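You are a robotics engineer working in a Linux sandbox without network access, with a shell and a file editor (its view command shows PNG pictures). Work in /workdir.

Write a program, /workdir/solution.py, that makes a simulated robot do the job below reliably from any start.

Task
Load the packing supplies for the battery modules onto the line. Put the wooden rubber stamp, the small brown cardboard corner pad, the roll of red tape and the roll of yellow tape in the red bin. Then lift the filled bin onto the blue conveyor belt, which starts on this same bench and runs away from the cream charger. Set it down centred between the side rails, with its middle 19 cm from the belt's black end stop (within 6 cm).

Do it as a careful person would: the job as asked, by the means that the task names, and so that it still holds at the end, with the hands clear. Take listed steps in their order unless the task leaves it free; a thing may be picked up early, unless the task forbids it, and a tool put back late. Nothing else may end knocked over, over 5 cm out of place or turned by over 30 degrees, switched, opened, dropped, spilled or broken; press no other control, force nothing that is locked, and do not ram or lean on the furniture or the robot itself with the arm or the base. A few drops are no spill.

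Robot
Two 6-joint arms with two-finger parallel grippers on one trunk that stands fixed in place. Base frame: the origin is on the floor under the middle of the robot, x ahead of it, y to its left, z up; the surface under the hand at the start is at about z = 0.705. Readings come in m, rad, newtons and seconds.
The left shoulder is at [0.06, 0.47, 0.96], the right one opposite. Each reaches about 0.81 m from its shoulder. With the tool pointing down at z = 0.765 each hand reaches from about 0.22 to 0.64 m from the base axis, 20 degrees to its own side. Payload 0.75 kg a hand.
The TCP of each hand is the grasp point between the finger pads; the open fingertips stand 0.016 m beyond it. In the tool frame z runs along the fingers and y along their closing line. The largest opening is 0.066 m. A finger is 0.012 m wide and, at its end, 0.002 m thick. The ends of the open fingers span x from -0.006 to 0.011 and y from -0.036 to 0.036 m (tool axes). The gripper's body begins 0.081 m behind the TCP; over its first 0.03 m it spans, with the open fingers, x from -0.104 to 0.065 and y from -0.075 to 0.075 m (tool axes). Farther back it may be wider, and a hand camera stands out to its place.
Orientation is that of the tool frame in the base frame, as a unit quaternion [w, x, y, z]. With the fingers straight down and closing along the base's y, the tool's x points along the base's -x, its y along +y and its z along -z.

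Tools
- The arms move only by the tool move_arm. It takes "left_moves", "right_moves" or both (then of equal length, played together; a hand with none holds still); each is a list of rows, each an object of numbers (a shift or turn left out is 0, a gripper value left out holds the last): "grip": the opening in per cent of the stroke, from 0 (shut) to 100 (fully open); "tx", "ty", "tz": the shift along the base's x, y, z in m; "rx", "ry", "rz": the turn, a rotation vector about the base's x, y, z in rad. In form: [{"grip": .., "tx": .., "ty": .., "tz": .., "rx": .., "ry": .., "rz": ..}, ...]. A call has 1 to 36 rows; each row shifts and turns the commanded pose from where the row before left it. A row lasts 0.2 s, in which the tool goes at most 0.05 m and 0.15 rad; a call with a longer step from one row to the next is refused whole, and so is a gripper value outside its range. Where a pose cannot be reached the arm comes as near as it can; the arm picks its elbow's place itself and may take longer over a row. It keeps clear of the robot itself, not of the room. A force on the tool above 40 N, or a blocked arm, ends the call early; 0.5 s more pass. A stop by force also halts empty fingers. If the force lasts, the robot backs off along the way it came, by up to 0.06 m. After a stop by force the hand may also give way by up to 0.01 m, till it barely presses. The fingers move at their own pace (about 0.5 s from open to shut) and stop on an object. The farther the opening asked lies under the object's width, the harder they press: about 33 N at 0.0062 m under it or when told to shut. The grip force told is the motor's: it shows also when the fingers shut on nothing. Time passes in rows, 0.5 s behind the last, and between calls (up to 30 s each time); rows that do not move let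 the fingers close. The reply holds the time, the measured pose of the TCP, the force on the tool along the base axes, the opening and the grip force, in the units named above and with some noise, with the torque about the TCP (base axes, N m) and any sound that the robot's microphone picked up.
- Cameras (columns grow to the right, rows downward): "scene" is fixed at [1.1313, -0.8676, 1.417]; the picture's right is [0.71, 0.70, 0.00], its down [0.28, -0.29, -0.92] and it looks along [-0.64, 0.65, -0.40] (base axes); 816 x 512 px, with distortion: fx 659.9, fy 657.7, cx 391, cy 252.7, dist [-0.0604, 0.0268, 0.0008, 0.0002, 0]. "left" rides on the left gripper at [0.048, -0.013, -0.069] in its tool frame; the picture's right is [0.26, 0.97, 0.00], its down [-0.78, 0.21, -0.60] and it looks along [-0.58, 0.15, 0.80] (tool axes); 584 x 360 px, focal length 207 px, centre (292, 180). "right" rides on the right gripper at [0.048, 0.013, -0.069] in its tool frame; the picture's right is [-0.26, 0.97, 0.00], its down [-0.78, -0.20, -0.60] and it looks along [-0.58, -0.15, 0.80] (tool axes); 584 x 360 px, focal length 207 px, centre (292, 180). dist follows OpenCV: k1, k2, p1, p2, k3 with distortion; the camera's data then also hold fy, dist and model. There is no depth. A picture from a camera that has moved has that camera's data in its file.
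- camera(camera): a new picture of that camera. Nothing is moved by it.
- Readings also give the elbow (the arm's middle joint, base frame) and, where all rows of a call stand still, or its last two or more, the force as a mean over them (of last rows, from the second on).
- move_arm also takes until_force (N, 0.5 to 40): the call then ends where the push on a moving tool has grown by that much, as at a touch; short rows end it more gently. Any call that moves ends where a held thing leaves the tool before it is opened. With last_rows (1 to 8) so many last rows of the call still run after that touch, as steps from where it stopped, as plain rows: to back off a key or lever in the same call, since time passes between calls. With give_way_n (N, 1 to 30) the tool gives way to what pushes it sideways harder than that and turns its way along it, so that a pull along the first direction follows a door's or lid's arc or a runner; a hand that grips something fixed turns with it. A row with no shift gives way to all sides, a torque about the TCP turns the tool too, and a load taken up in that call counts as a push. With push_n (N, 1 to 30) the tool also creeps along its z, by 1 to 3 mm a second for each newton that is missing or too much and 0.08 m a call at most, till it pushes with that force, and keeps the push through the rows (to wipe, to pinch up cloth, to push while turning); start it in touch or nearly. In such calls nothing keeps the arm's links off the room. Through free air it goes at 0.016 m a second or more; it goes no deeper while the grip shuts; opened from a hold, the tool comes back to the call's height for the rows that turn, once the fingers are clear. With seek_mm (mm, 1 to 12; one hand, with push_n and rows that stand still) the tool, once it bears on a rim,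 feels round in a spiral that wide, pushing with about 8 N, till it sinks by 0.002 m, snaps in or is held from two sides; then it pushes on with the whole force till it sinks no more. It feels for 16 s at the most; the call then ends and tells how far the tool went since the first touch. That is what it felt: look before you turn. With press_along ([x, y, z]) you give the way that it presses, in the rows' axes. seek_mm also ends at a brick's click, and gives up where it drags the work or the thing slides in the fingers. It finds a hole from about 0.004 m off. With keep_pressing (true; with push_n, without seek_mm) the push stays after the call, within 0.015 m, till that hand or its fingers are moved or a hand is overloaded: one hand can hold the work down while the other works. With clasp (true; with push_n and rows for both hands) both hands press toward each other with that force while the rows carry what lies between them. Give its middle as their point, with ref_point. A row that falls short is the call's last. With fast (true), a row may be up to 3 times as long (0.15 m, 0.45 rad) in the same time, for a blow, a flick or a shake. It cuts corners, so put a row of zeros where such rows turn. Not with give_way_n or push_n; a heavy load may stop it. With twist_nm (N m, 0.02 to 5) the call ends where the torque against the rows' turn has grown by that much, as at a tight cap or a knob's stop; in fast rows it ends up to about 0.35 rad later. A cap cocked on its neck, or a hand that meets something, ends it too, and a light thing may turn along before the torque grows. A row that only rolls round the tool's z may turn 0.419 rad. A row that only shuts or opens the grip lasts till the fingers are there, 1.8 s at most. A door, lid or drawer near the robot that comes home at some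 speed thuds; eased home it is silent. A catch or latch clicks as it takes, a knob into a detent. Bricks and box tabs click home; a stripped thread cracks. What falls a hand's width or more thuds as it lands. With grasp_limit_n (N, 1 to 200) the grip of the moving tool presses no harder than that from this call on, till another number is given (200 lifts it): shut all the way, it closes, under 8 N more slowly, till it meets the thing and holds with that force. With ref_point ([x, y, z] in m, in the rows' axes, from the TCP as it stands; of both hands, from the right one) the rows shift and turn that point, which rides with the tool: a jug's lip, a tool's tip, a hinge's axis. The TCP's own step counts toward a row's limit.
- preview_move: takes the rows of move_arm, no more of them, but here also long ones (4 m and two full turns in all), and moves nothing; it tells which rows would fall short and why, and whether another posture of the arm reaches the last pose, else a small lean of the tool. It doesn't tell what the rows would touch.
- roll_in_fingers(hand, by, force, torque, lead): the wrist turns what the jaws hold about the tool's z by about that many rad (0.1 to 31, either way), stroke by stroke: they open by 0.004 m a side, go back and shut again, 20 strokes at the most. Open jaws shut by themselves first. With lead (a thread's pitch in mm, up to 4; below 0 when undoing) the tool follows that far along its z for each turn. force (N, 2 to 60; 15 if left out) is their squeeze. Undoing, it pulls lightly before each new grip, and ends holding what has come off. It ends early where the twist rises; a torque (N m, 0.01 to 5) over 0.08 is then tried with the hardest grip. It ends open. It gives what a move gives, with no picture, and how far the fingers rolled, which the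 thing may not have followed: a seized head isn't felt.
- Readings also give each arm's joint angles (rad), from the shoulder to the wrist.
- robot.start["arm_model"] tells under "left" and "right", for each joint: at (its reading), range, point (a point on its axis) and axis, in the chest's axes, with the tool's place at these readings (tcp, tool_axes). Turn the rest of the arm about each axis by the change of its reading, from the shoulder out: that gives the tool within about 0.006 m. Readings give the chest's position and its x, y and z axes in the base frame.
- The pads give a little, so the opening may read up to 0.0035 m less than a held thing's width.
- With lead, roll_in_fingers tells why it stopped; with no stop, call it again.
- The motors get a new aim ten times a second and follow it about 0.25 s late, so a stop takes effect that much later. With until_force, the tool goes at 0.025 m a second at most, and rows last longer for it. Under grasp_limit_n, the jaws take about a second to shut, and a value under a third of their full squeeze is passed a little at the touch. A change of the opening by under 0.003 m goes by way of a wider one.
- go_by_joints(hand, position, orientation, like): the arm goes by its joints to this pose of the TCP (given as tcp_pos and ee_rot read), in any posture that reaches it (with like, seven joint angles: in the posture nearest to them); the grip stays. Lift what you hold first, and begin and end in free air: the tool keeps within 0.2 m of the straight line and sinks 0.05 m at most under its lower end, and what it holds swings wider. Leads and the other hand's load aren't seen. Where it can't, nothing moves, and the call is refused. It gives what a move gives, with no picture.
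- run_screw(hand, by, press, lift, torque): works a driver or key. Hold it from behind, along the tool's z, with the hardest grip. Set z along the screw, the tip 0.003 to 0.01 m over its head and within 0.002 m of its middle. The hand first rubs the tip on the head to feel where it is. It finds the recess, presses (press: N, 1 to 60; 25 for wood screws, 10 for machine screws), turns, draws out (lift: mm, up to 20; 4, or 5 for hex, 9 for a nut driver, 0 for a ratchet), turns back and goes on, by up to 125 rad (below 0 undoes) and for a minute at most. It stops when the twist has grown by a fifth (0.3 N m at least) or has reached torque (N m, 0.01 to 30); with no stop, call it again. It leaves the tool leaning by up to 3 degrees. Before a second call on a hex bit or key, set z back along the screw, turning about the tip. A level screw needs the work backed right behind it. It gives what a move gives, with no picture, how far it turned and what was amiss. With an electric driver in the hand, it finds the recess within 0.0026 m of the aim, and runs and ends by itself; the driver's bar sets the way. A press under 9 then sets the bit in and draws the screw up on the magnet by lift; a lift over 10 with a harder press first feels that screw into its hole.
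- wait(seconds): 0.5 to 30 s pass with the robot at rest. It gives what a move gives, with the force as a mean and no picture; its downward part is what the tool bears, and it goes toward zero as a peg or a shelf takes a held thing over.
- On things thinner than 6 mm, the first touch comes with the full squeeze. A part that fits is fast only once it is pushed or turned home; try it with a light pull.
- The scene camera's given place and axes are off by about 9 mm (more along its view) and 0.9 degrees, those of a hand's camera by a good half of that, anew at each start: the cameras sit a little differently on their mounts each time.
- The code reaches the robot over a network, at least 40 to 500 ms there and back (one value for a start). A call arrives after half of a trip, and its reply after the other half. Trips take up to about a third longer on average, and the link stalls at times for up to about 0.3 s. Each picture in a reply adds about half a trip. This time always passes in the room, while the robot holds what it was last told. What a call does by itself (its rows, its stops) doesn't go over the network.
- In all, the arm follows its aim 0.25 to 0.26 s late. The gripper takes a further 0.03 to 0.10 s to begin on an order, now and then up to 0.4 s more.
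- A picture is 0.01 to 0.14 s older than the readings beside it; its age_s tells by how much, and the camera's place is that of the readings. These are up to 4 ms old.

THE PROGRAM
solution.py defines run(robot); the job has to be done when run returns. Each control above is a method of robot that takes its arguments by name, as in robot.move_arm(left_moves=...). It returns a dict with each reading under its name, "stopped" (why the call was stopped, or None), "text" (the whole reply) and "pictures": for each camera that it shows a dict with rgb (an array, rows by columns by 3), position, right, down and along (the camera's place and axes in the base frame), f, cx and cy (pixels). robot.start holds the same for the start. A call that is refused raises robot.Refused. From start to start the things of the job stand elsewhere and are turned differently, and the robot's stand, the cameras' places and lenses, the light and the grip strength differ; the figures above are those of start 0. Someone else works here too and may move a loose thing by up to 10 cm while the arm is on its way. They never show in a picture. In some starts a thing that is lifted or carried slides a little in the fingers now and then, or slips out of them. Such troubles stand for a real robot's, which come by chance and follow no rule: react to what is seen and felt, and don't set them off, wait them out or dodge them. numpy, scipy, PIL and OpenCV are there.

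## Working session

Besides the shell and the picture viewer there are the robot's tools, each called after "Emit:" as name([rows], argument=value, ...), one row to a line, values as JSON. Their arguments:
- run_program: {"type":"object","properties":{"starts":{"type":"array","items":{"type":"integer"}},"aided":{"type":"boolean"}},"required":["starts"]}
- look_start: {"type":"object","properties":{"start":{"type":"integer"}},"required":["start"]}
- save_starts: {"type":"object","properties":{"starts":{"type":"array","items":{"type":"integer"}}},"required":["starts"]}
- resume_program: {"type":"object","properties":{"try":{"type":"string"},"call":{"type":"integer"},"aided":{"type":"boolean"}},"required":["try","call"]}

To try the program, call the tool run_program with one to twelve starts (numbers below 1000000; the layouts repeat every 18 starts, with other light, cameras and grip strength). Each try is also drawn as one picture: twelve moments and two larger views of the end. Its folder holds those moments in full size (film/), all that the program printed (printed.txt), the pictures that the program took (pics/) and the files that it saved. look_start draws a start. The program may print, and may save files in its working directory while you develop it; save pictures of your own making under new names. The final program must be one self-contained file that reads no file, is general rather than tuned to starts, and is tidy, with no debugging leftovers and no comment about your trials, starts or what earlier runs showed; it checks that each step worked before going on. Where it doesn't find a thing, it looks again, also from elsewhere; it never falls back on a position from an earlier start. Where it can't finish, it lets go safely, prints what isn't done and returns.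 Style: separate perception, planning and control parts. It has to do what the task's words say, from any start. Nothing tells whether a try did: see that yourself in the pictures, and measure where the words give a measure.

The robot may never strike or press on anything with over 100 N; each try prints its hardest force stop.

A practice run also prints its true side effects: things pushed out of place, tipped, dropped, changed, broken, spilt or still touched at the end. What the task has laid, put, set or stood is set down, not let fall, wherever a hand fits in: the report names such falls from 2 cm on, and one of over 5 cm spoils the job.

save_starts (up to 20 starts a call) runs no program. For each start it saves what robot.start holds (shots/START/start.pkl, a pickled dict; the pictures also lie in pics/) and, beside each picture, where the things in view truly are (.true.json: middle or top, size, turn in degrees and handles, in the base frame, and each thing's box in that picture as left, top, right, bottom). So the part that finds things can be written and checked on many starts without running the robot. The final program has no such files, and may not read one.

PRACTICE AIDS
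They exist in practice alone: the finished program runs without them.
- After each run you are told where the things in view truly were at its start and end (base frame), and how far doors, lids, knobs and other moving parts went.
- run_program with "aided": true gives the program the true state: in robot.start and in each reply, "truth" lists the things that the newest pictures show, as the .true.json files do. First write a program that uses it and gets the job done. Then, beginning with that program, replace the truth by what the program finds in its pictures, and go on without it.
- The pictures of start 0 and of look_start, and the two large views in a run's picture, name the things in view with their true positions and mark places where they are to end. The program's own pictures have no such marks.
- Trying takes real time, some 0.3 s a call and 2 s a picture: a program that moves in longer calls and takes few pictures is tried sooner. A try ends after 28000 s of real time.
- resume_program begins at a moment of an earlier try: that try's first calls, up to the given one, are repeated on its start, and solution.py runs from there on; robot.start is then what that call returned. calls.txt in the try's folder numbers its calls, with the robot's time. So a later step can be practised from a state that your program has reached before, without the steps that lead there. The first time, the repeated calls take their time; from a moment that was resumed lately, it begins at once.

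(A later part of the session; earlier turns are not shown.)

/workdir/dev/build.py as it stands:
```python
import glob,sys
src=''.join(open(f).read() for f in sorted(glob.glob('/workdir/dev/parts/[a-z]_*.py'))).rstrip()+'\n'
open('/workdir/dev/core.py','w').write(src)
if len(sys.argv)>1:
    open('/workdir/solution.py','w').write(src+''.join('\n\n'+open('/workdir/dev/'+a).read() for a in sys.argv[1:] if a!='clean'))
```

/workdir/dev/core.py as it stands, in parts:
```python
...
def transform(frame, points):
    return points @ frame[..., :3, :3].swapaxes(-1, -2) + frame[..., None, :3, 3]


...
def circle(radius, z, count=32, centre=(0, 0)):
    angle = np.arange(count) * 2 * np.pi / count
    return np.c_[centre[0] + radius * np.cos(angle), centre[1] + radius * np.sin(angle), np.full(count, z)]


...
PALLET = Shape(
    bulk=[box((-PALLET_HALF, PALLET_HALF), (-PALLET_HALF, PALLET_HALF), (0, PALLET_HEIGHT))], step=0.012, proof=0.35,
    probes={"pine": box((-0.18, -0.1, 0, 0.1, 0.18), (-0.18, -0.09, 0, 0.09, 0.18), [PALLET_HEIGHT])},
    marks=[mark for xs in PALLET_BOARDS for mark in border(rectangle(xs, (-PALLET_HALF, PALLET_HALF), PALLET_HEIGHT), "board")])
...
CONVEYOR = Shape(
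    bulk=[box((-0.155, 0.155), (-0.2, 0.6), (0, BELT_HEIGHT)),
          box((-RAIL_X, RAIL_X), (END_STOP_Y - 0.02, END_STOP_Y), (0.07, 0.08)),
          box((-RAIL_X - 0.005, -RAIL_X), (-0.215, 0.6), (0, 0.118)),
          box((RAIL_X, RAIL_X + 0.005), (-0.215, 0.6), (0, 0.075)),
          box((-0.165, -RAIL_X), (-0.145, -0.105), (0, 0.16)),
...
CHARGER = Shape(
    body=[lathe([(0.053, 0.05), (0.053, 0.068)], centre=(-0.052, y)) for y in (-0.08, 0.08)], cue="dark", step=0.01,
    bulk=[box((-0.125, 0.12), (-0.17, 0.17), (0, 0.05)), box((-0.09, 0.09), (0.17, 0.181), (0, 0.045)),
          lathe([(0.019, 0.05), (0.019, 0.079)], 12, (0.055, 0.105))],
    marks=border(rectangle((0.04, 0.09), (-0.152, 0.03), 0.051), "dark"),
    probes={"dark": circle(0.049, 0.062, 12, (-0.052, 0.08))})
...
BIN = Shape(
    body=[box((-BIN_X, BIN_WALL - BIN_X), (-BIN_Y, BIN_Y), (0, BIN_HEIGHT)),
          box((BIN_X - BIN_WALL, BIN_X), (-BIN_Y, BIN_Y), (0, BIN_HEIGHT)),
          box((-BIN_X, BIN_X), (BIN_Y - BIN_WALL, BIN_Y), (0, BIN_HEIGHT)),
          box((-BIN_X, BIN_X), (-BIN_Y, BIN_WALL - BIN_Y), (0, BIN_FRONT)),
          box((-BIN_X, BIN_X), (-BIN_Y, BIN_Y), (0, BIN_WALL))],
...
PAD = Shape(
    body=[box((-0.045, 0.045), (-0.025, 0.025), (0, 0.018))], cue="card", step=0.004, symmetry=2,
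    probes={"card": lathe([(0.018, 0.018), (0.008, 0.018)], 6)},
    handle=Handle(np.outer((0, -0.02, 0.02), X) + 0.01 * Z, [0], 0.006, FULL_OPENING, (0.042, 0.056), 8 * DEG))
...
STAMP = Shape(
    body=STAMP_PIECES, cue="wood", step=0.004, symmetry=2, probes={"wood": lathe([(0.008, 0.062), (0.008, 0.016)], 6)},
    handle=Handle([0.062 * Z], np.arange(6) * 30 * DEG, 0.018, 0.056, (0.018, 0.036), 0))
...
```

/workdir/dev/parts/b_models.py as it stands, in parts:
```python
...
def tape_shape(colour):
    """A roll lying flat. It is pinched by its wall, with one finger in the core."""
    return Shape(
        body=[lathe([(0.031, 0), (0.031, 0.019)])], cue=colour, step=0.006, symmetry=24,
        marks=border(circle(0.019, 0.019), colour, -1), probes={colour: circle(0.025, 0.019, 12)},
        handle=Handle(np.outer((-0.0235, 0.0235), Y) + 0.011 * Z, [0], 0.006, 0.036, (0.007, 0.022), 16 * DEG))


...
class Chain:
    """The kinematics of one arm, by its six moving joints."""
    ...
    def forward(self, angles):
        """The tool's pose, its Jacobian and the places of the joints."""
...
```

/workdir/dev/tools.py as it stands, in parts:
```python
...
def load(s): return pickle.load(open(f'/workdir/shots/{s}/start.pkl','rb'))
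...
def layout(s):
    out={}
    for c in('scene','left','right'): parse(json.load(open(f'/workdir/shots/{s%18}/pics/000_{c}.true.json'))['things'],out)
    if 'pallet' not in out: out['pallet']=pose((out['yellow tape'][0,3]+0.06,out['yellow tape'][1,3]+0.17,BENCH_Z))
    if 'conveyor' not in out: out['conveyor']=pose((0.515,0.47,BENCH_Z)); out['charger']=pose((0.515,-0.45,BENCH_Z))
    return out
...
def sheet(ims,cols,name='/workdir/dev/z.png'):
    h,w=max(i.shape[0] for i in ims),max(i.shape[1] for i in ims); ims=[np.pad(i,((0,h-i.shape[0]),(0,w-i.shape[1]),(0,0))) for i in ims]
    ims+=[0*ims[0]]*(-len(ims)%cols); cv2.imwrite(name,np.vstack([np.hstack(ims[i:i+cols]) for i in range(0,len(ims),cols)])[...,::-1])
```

```bash
cd /workdir; cat dev/tools.py dev/t1.py dev/t2.py dev/t3.py; cat solution.py
```

```text
import pickle, json, time, sys, numpy as np, cv2
import core
from core import *
np.set_printoptions(suppress=True,precision=1,linewidth=180)
def load(s): return pickle.load(open(f'/workdir/shots/{s}/start.pkl','rb'))
def parse(T,out=None):
    out={} if out is None else out
    tapes=[]
    for t in T:
        n=t['name']
        if 'loading' in n: out['conveyor']=pose((*t['top'][:2],BENCH_Z)); out['charger']=pose((t['top'][0],t['top'][1]-0.92,BENCH_Z))
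        if 'centre' not in t or 'size' not in t: continue
        F=level_pose(np.r_[t['centre'][:2],t['foot_top_z'][0]],np.radians(t['yaw']-(90 if 'pallet' in n else 0)))
        k='pallet' if 'pallet' in n else 'red bin' if 'bin' in n else 'rubber stamp' if 'stamp' in n else 'corner pad' if 'pad' in n else ('yellow tape' if F[2,3]>0.75 else 'red tape') if 'tape' in n else None
        if k: out[k]=F
    return out
def layout(s):
    out={}
    for c in('scene','left','right'): parse(json.load(open(f'/workdir/shots/{s%18}/pics/000_{c}.true.json'))['things'],out)
    if 'pallet' not in out: out['pallet']=pose((out['yellow tape'][0,3]+0.06,out['yellow tape'][1,3]+0.17,BENCH_Z))
    if 'conveyor' not in out: out['conveyor']=pose((0.515,0.47,BENCH_Z)); out['charger']=pose((0.515,-0.45,BENCH_Z))
    return out
def errors(w,L,only=False):
    o=[]
    for t in w.things:
        if only and not t.seen: continue
        if t.frame is None or t.name not in L: o.append(t.name.split()[-1][:3]+' --'); continue
        e=twist_between(L[t.name],t.frame); k=t.shape.symmetry; y=wrap(e[2]*k)/k/DEG*(k<24)
        o.append('%s%s(%.0f,%.0f,%.0f;%.0f)'%(t.name.split()[0][:3] if 'tape' in t.name else t.name.split()[-1][:3],'?' if t.missing else '*' if t.seen else '',*(e[3:]*1e3),y))
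    return ' '.join(o)
def draw(w,pic,cam,scale=1.5,robot=False):
    v=View(pic,cam); im=cv2.resize(pic['rgb'],None,fx=scale,fy=scale,interpolation=cv2.INTER_CUBIC)
    for t in w.placed()+(w._robot if robot else []):
        e=v.outline(t,w._screens())[0] if t.shape.cue or len(t.shape.marks) else None
        if e is None:
            P=transform(t.frame,t.shape.creases[:,0]); q=v.project(P); q=q[v.holds(q)]; ok=np.ones(len(q),int)*2
        elif len(e.points): q=e.pixels; ok=v.match(e,3)[1]
        else: continue
        for p,o in zip(q,ok): cv2.circle(im,tuple(np.round(((p+.5)*scale-.5)*8).astype(int)),9,[(255,0,255),(0,255,0),(0,200,255)][int(o)],-1,shift=3)
    return im
def sheet(ims,cols,name='/workdir/dev/z.png'):
    h,w=max(i.shape[0] for i in ims),max(i.shape[1] for i in ims); ims=[np.pad(i,((0,h-i.shape[0]),(0,w-i.shape[1]),(0,0))) for i in ims]
    ims+=[0*ims[0]]*(-len(ims)%cols); cv2.imwrite(name,np.vstack([np.hstack(ims[i:i+cols]) for i in range(0,len(ims),cols)])[...,::-1])
from tools import *
for s in map(int,sys.argv[1:]):
    st=load(s); L=layout(s); w=World(st); t0=time.time()
    for h in w.hands.values(): h.calibrate([st['pictures'][h.side]])
    for n,c in(('scene',w.scene),*w.hands.items()):
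        w.digest(st['pictures'][n],c); print(s,n[0],'%.1fs'%(time.time()-t0),errors(w,L)); t0=time.time()
from tools import *
def true_world(s,st=None):
    st=st or load(s); L=layout(s); w=World(st)
    for h in w.hands.values(): h.calibrate([st['pictures'][h.side]])
    for t in w.things:
        t.frame=L[t.name]; t.missing=False; w.estimator.fade(t,0,sigmas(.01,.01,.2,.2))
    return w,st,L
if __name__=='__main__':
  ims=[]
  for s in map(int,sys.argv[1:]):
    w,st,L=true_world(s)
    for n,c in(('scene',w.scene),('right',w.hands['right'])):
        v=w.digest(st['pictures'][n],c); print(s,n,errors(w,L),[np.array(v.evidence(t,w._screens()))*100 for t in w.things])
        if n=='scene':
            print(w._search(v,w.pallet,PALLET,pose((.03,.04,0))@L['pallet'],.09,.17)[0])
            ims.append(draw(w,st['pictures'][n],c,1.2,True)[150:]); ims.append(cv2.resize(np.dstack([v.cues[5]*255]*3).astype(np.uint8),None,fx=1.2,fy=1.2)[150:])
  sheet(ims,2)
from t2 import *
import collections
acc=collections.defaultdict(list)
def use(w,v):
    t=w.conveyor; e=v.outline(t,w._screens())[0]
    if len(e.points)<8: return
    off,ok=v.match(e,6); P=transform(inv(t.frame),e.points)
    for p,g,o in zip(P[ok],e.gains[ok],off[ok]):
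        k=('end',round(p[2],3)) if p[1]<-0.18 else (round(p[0],3),round(p[2],3)); acc[k].append(np.r_[g,o])
for s in range(18):
    if s==4: continue
    w,st,L=true_world(s)
    for n,c in(('scene',w.scene),('left',w.hands['left'])):
        v=w.digest(st['pictures'][n],c); use(w,v)
for run in (3,9,14,20):
    st,LL=pickle.load(open(f'../runs/003_start{run}/log.pkl','rb')); w,st,L=true_world(run,st)
    for h,cmd,r,c,sc in LL:
        w.read(r)
        if h=='left': v=w.digest(c['pictures'][h],w.hands[h]); use(w,v)
for k,A in acc.items():
    A=np.array(A); wt=1/norm(A[:,:3],axis=1); wt/=wt.mean(); x=np.zeros(3)
    for _ in range(10):
        W=1/(1+(A[:,3]-A[:,:3]@x)**2); x=np.linalg.solve(A[:,:3].T@(A[:,:3]*W[:,None])+1e4*np.eye(3),A[:,:3].T@(W*A[:,3]))
    print(k,len(A),x*1e3,np.median(abs(A[:,3]-A[:,:3]@x)).round(2))
import numpy as np, pickle, time
from scipy.spatial.transform import Rotation as Rot
LOG=[]
DOWN=np.diag([-1.,1,-1])
def ori(yaw=0,tilt=0,az=0):
    a=np.radians(az)
    return Rot.from_rotvec(np.radians(tilt)*np.array([np.sin(a),-np.cos(a),0])).as_matrix()@Rot.from_euler('z',yaw,degrees=True).as_matrix()@DOWN
def run(robot):
    cmd={}; rng=np.random.default_rng(1)
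    for h,s in(('left',1),('right',-1)):
        cmd[h]=(np.array([0.4,s*0.35,1.0]),DOWN)
        r=robot.go_by_joints(hand=h,position=list(cmd[h][0]),orientation=[0,0,1,0])
    print(r['text']); LOG.append((dict(cmd),r,0))
    par={h:np.array([*cmd[h][0],0,0]) for h in cmd}
    for k in range(90):
        mv={}; size=rng.choice([0,0.004,0.01,0.03,0.08,0.15]); n=max(1,int(size/0.012))
        for h,s in(('left',1),('right',-1)):
            while True:
                x=par[h]+rng.uniform(-1,1,5)*size*np.array([1,1,1,250,100])
                R=ori(x[3]-s*20,x[4],-s*20); w=x[:3]-0.2*R[:,2]-[0.06,s*.47,.96]
                if 0.3<np.linalg.norm(w)<0.585 and 0.92<x[2]<1.05 and 0.28<s*x[1]<0.5 and x[0]>0.3 and abs(x[3])<70 and -10<x[4]<30: break
            par[h]=x; p0,R0=cmd[h]; cmd[h]=(x[:3],R)
            d=np.r_[x[:3]-p0,Rot.from_matrix(R@R0.T).as_rotvec()]; mv[h]=d
        n=int(max(1,max(max(np.linalg.norm(d[:3])/0.025,np.linalg.norm(d[3:])/0.1) for d in mv.values())+1))
        r=robot.move_arm(**{h+'_moves':[dict(zip(('tx','ty','tz','rx','ry','rz'),map(float,d/n)))]*n for h,d in mv.items()})
        if r['stopped']: print(k,r['stopped'])
        LOG.append((dict(cmd),r,size))
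    pickle.dump((robot.start['arm_model'],LOG),open('log.pkl','wb'))
```

View /workdir/start0/pics/000_scene.png

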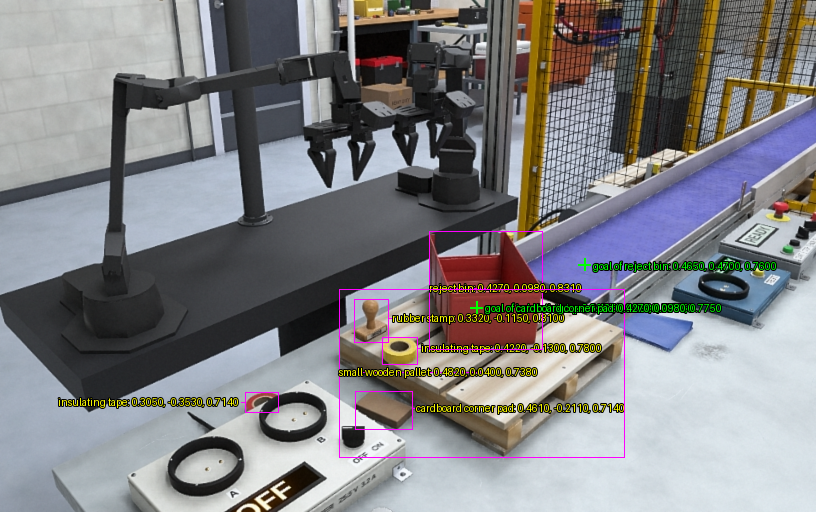

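```bash
cd /workdir/dev; export OMP_NUM_THREADS=1; python build.py; cat > lay.py <<'E'
from tools import *
import matplotlib
E
python -c "import matplotlib; print(matplotlib.__version__)"; cat > lay.py <<'E'
from tools import *
def top(L,w=None,S=520,extra=()):
    im=np.full((int(1.35*S),int(0.8*S),3),235,np.uint8)
    P=lambda p:(np.c_[(p[:,0]-0.05)*S,(0.7-p[:,1])*S]).astype(np.int32)
    shapes={'pallet':PALLET,'conveyor':CONVEYOR,'charger':CHARGER,'red bin':BIN,'rubber stamp':STAMP,'corner pad':PAD,'red tape':tape_shape('red'),'yellow tape':tape_shape('yellow')}
    col={'pallet':(200,170,120),'conveyor':(80,80,220),'charger':(120,120,120),'red bin':(220,30,30),'rubber stamp':(200,120,40),'corner pad':(120,80,30),'red tape':(255,0,0),'yellow tape':(200,200,0)}
    for n,sh in shapes.items():
        if n in L:
            for p in sh.pieces: cv2.polylines(im,[cv2.convexHull(P(transform(L[n],p)))],True,col[n],1,cv2.LINE_AA)
    for y in(.47,-.47):
        cv2.circle(im,tuple(P(np.array([[.06,y]]))[0].tolist()),int(.575*S),(0,160,0),1,cv2.LINE_AA)
    for pts,c in extra: cv2.polylines(im,[cv2.convexHull(P(pts))],True,c,1,cv2.LINE_AA)
    return im
if __name__=='__main__':
    ims=[]
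    for s in range(18):
        im=top(layout(s),S=400); cv2.putText(im,str(s),(5,20),0,.7,(0,0,0),2); ims.append(im)
    sheet(ims,6)
E
python lay.py
```

```text
Traceback (most recent call last):
  File "<string>", line 1, in <module>
    import matplotlib; print(matplotlib.__version__)
    ^^^^^^^^^^^^^^^^^
ModuleNotFoundError: No module named 'matplotlib'
```

View /workdir/dev/z.png

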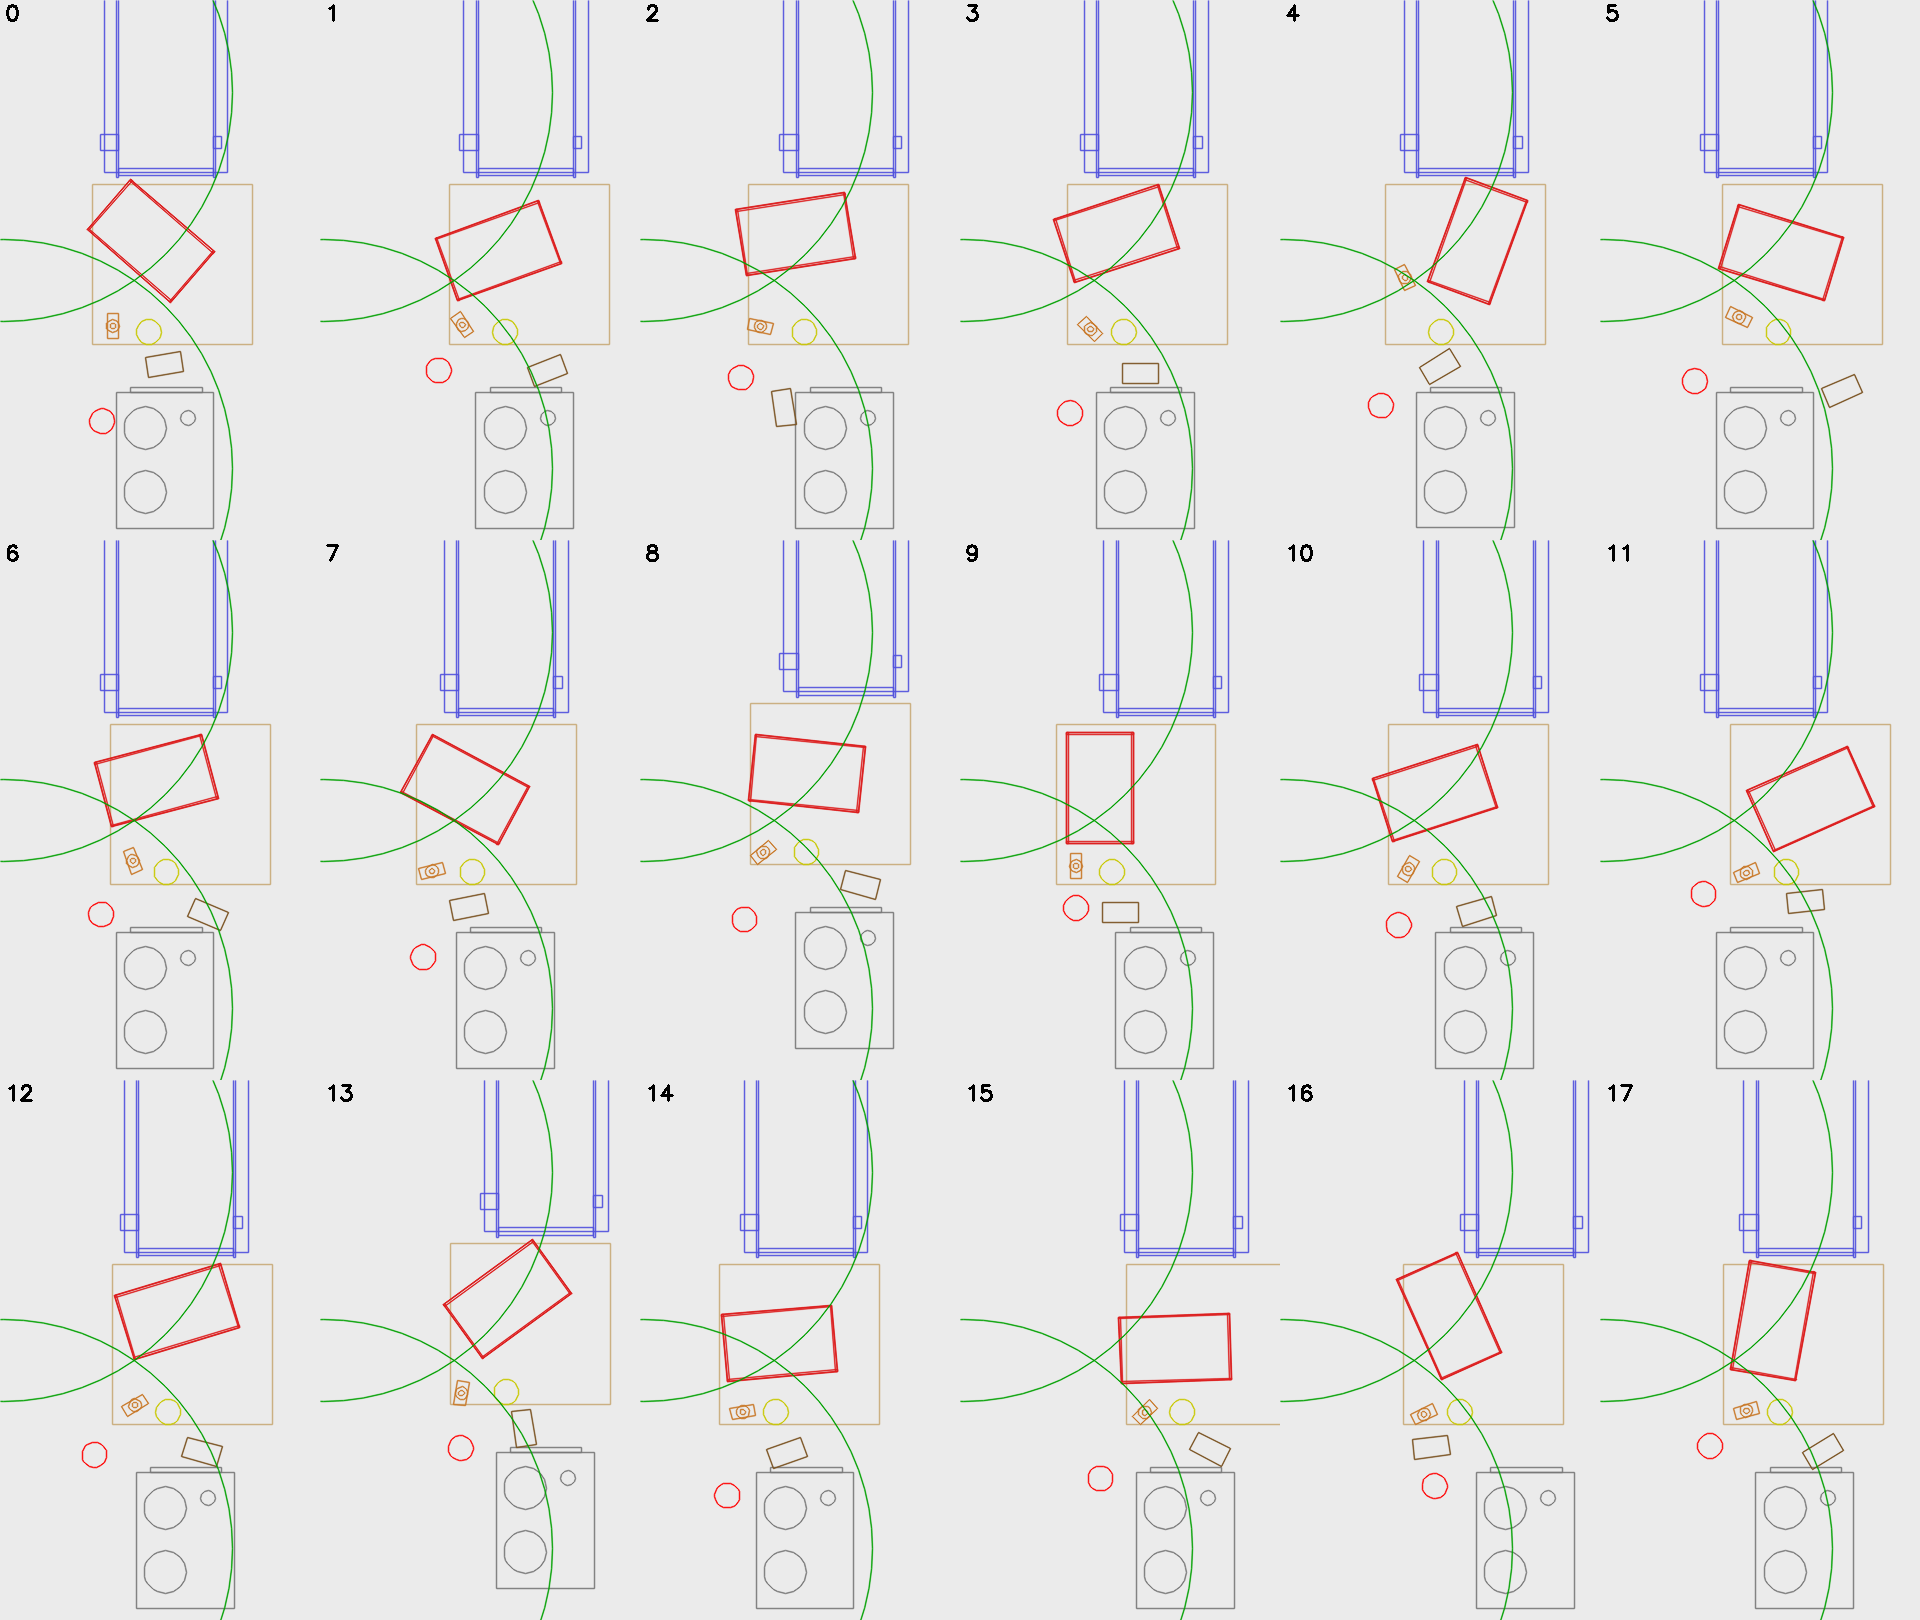

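View /workdir/start0/pics/000_right.png

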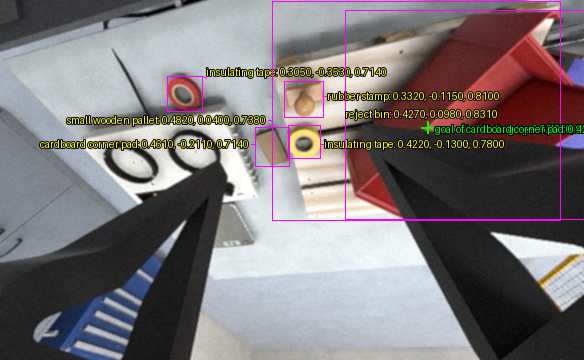

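```bash
cd /workdir/dev; export OMP_NUM_THREADS=1; python - <<'E'
from tools import *
np.set_printoptions(precision=4)
st=load(0)
for k,v in st['arm_model']['left'].items(): print(k,np.array(v))
print(st['arm_model']['right']['range'])
c=Chain(st['arm_model']['left'],st['chest position'])
T,J,P=c.forward(np.zeros(6)); print(T,P,J[:3].T)
print([ (load(s)['chest position'],np.round(Chain(load(s)['arm_model']['left'],load(s)['chest position']).shoulder,3)) for s in (1,5,15)])
print(st.keys()); print(st['text'])
E
cat ../runs/004_start3/printed.txt | head -40
```

```text
at [1.0584 0.3276 0.     1.066  0.0009 1.76   1.0568]
range [[-3.0543  3.0543]
 [-1.8151  1.2217]
 [ 0.      0.    ]
 [ 0.0349  3.1067]
 [-3.0543  3.0543]
 [-1.8326  2.1991]
 [-3.0543  3.0543]]
point [[ 0.06    0.47   -0.048 ]
 [ 0.06    0.47    0.    ]
 [ 0.06    0.47    0.    ]
 [ 0.135   0.3367  0.2649]
 [ 0.2315  0.1652  0.3001]
 [ 0.2798  0.0794  0.3178]
 [ 0.2791  0.0804  0.213 ]]
axis [[ 0.      0.     -1.    ]
 [ 0.8715  0.4903  0.    ]
 [ 0.      0.      0.    ]
 [ 0.8715  0.4903  0.    ]
 [-0.4827  0.8579 -0.1762]
 [ 0.8716  0.4902 -0.0008]
 [ 0.0066 -0.0102  0.9999]]
slides [False False False False False False False]
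tcp [0.2785 0.0814 0.118 ]
tool_axes [[-1.      0.0009  0.0059]
 [ 0.001   0.9999  0.0102]
 [-0.0058  0.0102 -0.9999]]
[[-3.05433, 3.05433], [-1.81514, 1.22173], [0.0, 0.0], [0.03491, 3.10669], [-3.05433, 3.05433], [-1.8326, 2.19911], [-3.05433, 3.05433]]
[[ 1.      0.0006 -0.0007  0.1195]
 [-0.0006  1.      0.0001  0.47  ]
 [ 0.0007 -0.0001  1.      1.7598]
 [ 0.      0.      0.      1.    ]] [[0.06   0.47   0.912 ]
 [0.06   0.47   0.96  ]
 [0.1196 0.47   1.26  ]
 [0.1196 0.47   1.4599]
 [0.1195 0.47   1.56  ]
 [0.1195 0.47   1.6648]] [[ 0.      0.     -1.    ]
 [-0.      1.      0.    ]
 [-0.      1.      0.    ]
 [-0.     -0.     -1.    ]
 [-0.0001  1.     -0.    ]
 [-0.0001 -0.0001 -1.    ]]
[([-0.0, -0.0002, 0.9601], array([0.06, 0.47, 0.96])), ([-0.0002, -0.0002, 0.96], array([0.06, 0.47, 0.96])), ([-0.0001, 0.0002, 0.9601], array([0.06, 0.47, 0.96]))]
dict_keys(['stopped', 'text', 'time', 'left_tcp_pos', 'left_ee_rot', 'left_ft_force', 'left_moment', 'left_width', 'left_gripper_force', 'left_joint angles', 'left_elbow', 'right_tcp_pos', 'right_ee_rot', 'right_ft_force', 'right_moment', 'right_width', 'right_gripper_force', 'right_joint angles', 'right_elbow', 'chest position', 'chest axes', 'pictures', 'arm_model'])
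time: 0.0
left_tcp_pos: [0.2786, 0.0814, 1.0781]
left_ee_rot: [-0.003, 0.001, 1.0, 0.005]
left_ft_force: [0.1, 0.8, 0.3]
left_moment: [0.05, 0.01, 0.02]
left_width: 0.066
left_gripper_force: 0.1
left_joint angles: [1.058, 0.328, 0.0, 1.066, 0.0, 1.759, 1.056]
left_elbow: [0.1351, 0.3369, 1.225]
right_tcp_pos: [0.2646, -0.1169, 1.0777]
right_ee_rot: [-0.004, 0.0, 1.0, -0.004]
right_ft_force: [-0.3, 0.6, 0.3]
right_moment: [-0.02, 0.04, 0.01]
right_width: 0.066
right_gripper_force: 0.0
right_joint angles: [1.044, 0.18, 0.0, 1.281, 0.003, 1.693, 1.044]
right_elbow: [0.1159, -0.373, 1.2449]
chest position: [-0.0, 0.0, 0.96]
chest axes: [[1.0, 0.0, 0.0], [0.0, 1.0, 0.0], [0.0, 0.0, 1.0]]
d=0.500 err [-6.  -2.1 -0.1] [0.8 1.  0.5] F [-17.8, -2.3, 2.0] el 1.414 0.0659 0.0 None
d=0.540 err [-5.  -2.4 -2.6] [0.8 0.6 0.5] F [-24.8, -4.5, -0.5] el 1.164 0.0659 0.1 None
d=0.560 err [-3.4 -2.3 -1. ] [0.8 0.6 0.6] F [-27.6, -4.2, -0.8] el 0.997 0.0659 0.0 None
d=0.570 err [-3.7 -2.5 -2.5] [0.8 0.6 0.5] F [-29.7, -5.7, -0.9] el 0.909 0.0659 0.1 None
d=0.580 err [-4.1 -2.4 -2.5] [0.8 0.7 0.6] F [-32.5, -4.9, -1.4] el 0.813 0.0659 0.1 None
d=0.590 err [-3.6 -2.5 -2.8] [0.8 0.7 0.6] F [-35.2, -7.1, -0.6] el 0.688 0.0659 0.0 None
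d=0.595 err [-3.9 -2.4 -3.7] [0.8 0.7 0.6] F [-29.7, -5.5, -1.3] el 0.62 0.0659 0.1 None
d=0.600 err [-4.1 -2.6 -3.6] [0.8 0.7 0.6] F [-37.0, -6.7, -1.2] el 0.534 0.0659 0.1 None
d=0.580 err [ -6.7  -2.8 -30.8] [0.3 3.  0.3] F [37.7, 5.5, -2.9] el 0.801 0.0659 0.1 None
d=0.550 err [ -6.5  -2.2 -27.1] [0.4 2.9 0.3] F [30.3, 5.9, -3.1] el 1.072 0.0659 0.1 None
[0. 0. 2.] err [ -6.5  -2.1 -27.4] [0.4 2.9 0.3] F [16.4, 3.4, -6.6] el 1.073 0.0659 0.1 None
[0. 0. 2.] err [ -6.6  -2.5 -28.8] [0.4 2.9 0.3] F [11.1, 1.8, -7.3] el 1.073 0.0659 0.0 None
[0. 0. 2.] err [ -6.8  -2.2 -30.1] [0.4 3.  0.3] F [10.2, 1.7, -8.0] el 1.072 0.0659 0.0 None
[ 0.  0. -2.] err [ -6.7  -2.2 -27.3] [0.6 2.9 0.3] F [3.8, 1.1, -6.7] el 1.072 0.0659 0.1 None
[ 0.  0. -2.] err [ -6.7  -2.1 -24.7] [0.6 2.9 0.3] F [20.3, 3.5, -3.4] el 1.072 0.0659 0.1 None
[ 0.  0. -2.] err [ -5.8  -1.9 -21.8] [0.6 2.4 0.3] F [13.9, 1.7, -3.6] el 1.072 0.0659 0.1 None
[2. 0. 0.] err [ -7.6  -2.  -21.3] [0.6 2.4 0.3] F [-10.4, -1.2, -5.7] el 1.072 0.0659 0.2 None
[2. 0. 0.] err [ -5.8  -1.4 -14.5] [0.5 1.7 0.3] F [-12.6, -2.4, -3.5] el 1.052 0.0659 0.0 None
[2. 0. 0.] err [ -6.   -1.1 -11. ] [0.7 1.5 0.3] F [-19.4, -3.8, -3.0] el 1.042 0.0659 0.0 None
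[2. 0. 0.] err [-4.2 -0.5 -3.5] [0.7 0.7 0.4] F [-26.5, -3.2, -1.4] el 1.018 0.0659 0.0 None
[2. 0. 0.] err [-4.1 -0.1 -2. ] [0.7 0.6 0.4] F [-28.5, -4.6, -1.0] el 1.004 0.0659 0.1 None
[0. 2. 0.] err [-3.9 -2.1 -1.9] [0.7 0.6 0.4] F [-16.8, -3.3, 1.6] el 1.002 0.0659 0.0 None
[0. 2. 0.] err [-3.9 -2.8 -2.8] [0.7 0.6 0.4] F [-27.8, -5.1, 0.8] el 1.0 0.0659 0.0 None
[0. 2. 0.] err [-3.5 -2.5 -2.6] [0.8 0.6 0.6] F [-27.9, -4.9, -0.8] el 0.993 0.0659 0.1 None
[ 0. -2.  0.] err [-3.4 -0.4 -2.6] [0.8 0.6 0.6] F [-12.3, -2.7, 0.8] el 0.993 0.0659 0.1 None
[ 0. -2.  0.] err [-3.1  0.4 -2.6] [0.7 0.6 0.4] F [-17.9, -2.5, 0.8] el 0.991 0.0659 0.1 None
[ 0. -2.  0.] err [-2.3 -0.  -2.8] [0.7 0.6 0.4] F [-13.3, -1.4, 1.1] el 0.991 0.0659 0.0 None
[0 0 0] err [-2.3 -0.1 -3. ] [0.7 0.6 0.4] F [-11.5, -1.1, 1.3] el 0.991 0.0659 0.1 None
[0 0 0] err [-2.2 -0.2 -3.1] [0.7 0.6 0.4] F [-11.5, -0.9, 0.5] el 0.991 0.0659 0.0 None
 err [ 2.6  1.8 -0.4] [0.3 0.2 0. ] F [12.6, 5.3, 3.2] el 1.909 0.0659 0.1 None
above err [-2.6  2.1  3. ] [-0.1  0.1  0.2] F [-13.9, 10.1, -3.8] el 1.396 0.0659 0.1 None
     [([0.441, 0.116, 0.831], -72.0, 0, [0.771, 0.891])]
down err [-1.   1.   6.4] [-0.6 -0.6  0.2] F [3.8, -2.6, 5.8] el 1.634 0.0659 0.1 None
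     [([0.441, 0.116, 0.831], -72.0, 0, [0.771, 0.891])]
shut err [-1.   1.5  5.4] [-0.5 -0.5  0.4] F [3.0, -1.2, 7.8] el 1.635 0.003 32.4 None
     [([0.441, 0.117, 0.831], -72.0, 0, [0.771, 0.891])]
up err [-4.2  4.1 -8.4] [0.3 0.5 0.4] F [-5.5, 3.7, -6.1] el 1.632 0.003 31.6 None
     [([0.437, 0.12, 0.832], -72.0, 1, [0.771, 0.893])]
up err [ -6.5   5.8 -14.4] [0.9 1.4 0.2] F [-1.9, 1.2, -2.7] el 1.614 0.0033 31.6 None
     [([0.434, 0.121, 0.831], -73.0, 0, [0.771, 0.892])]
```

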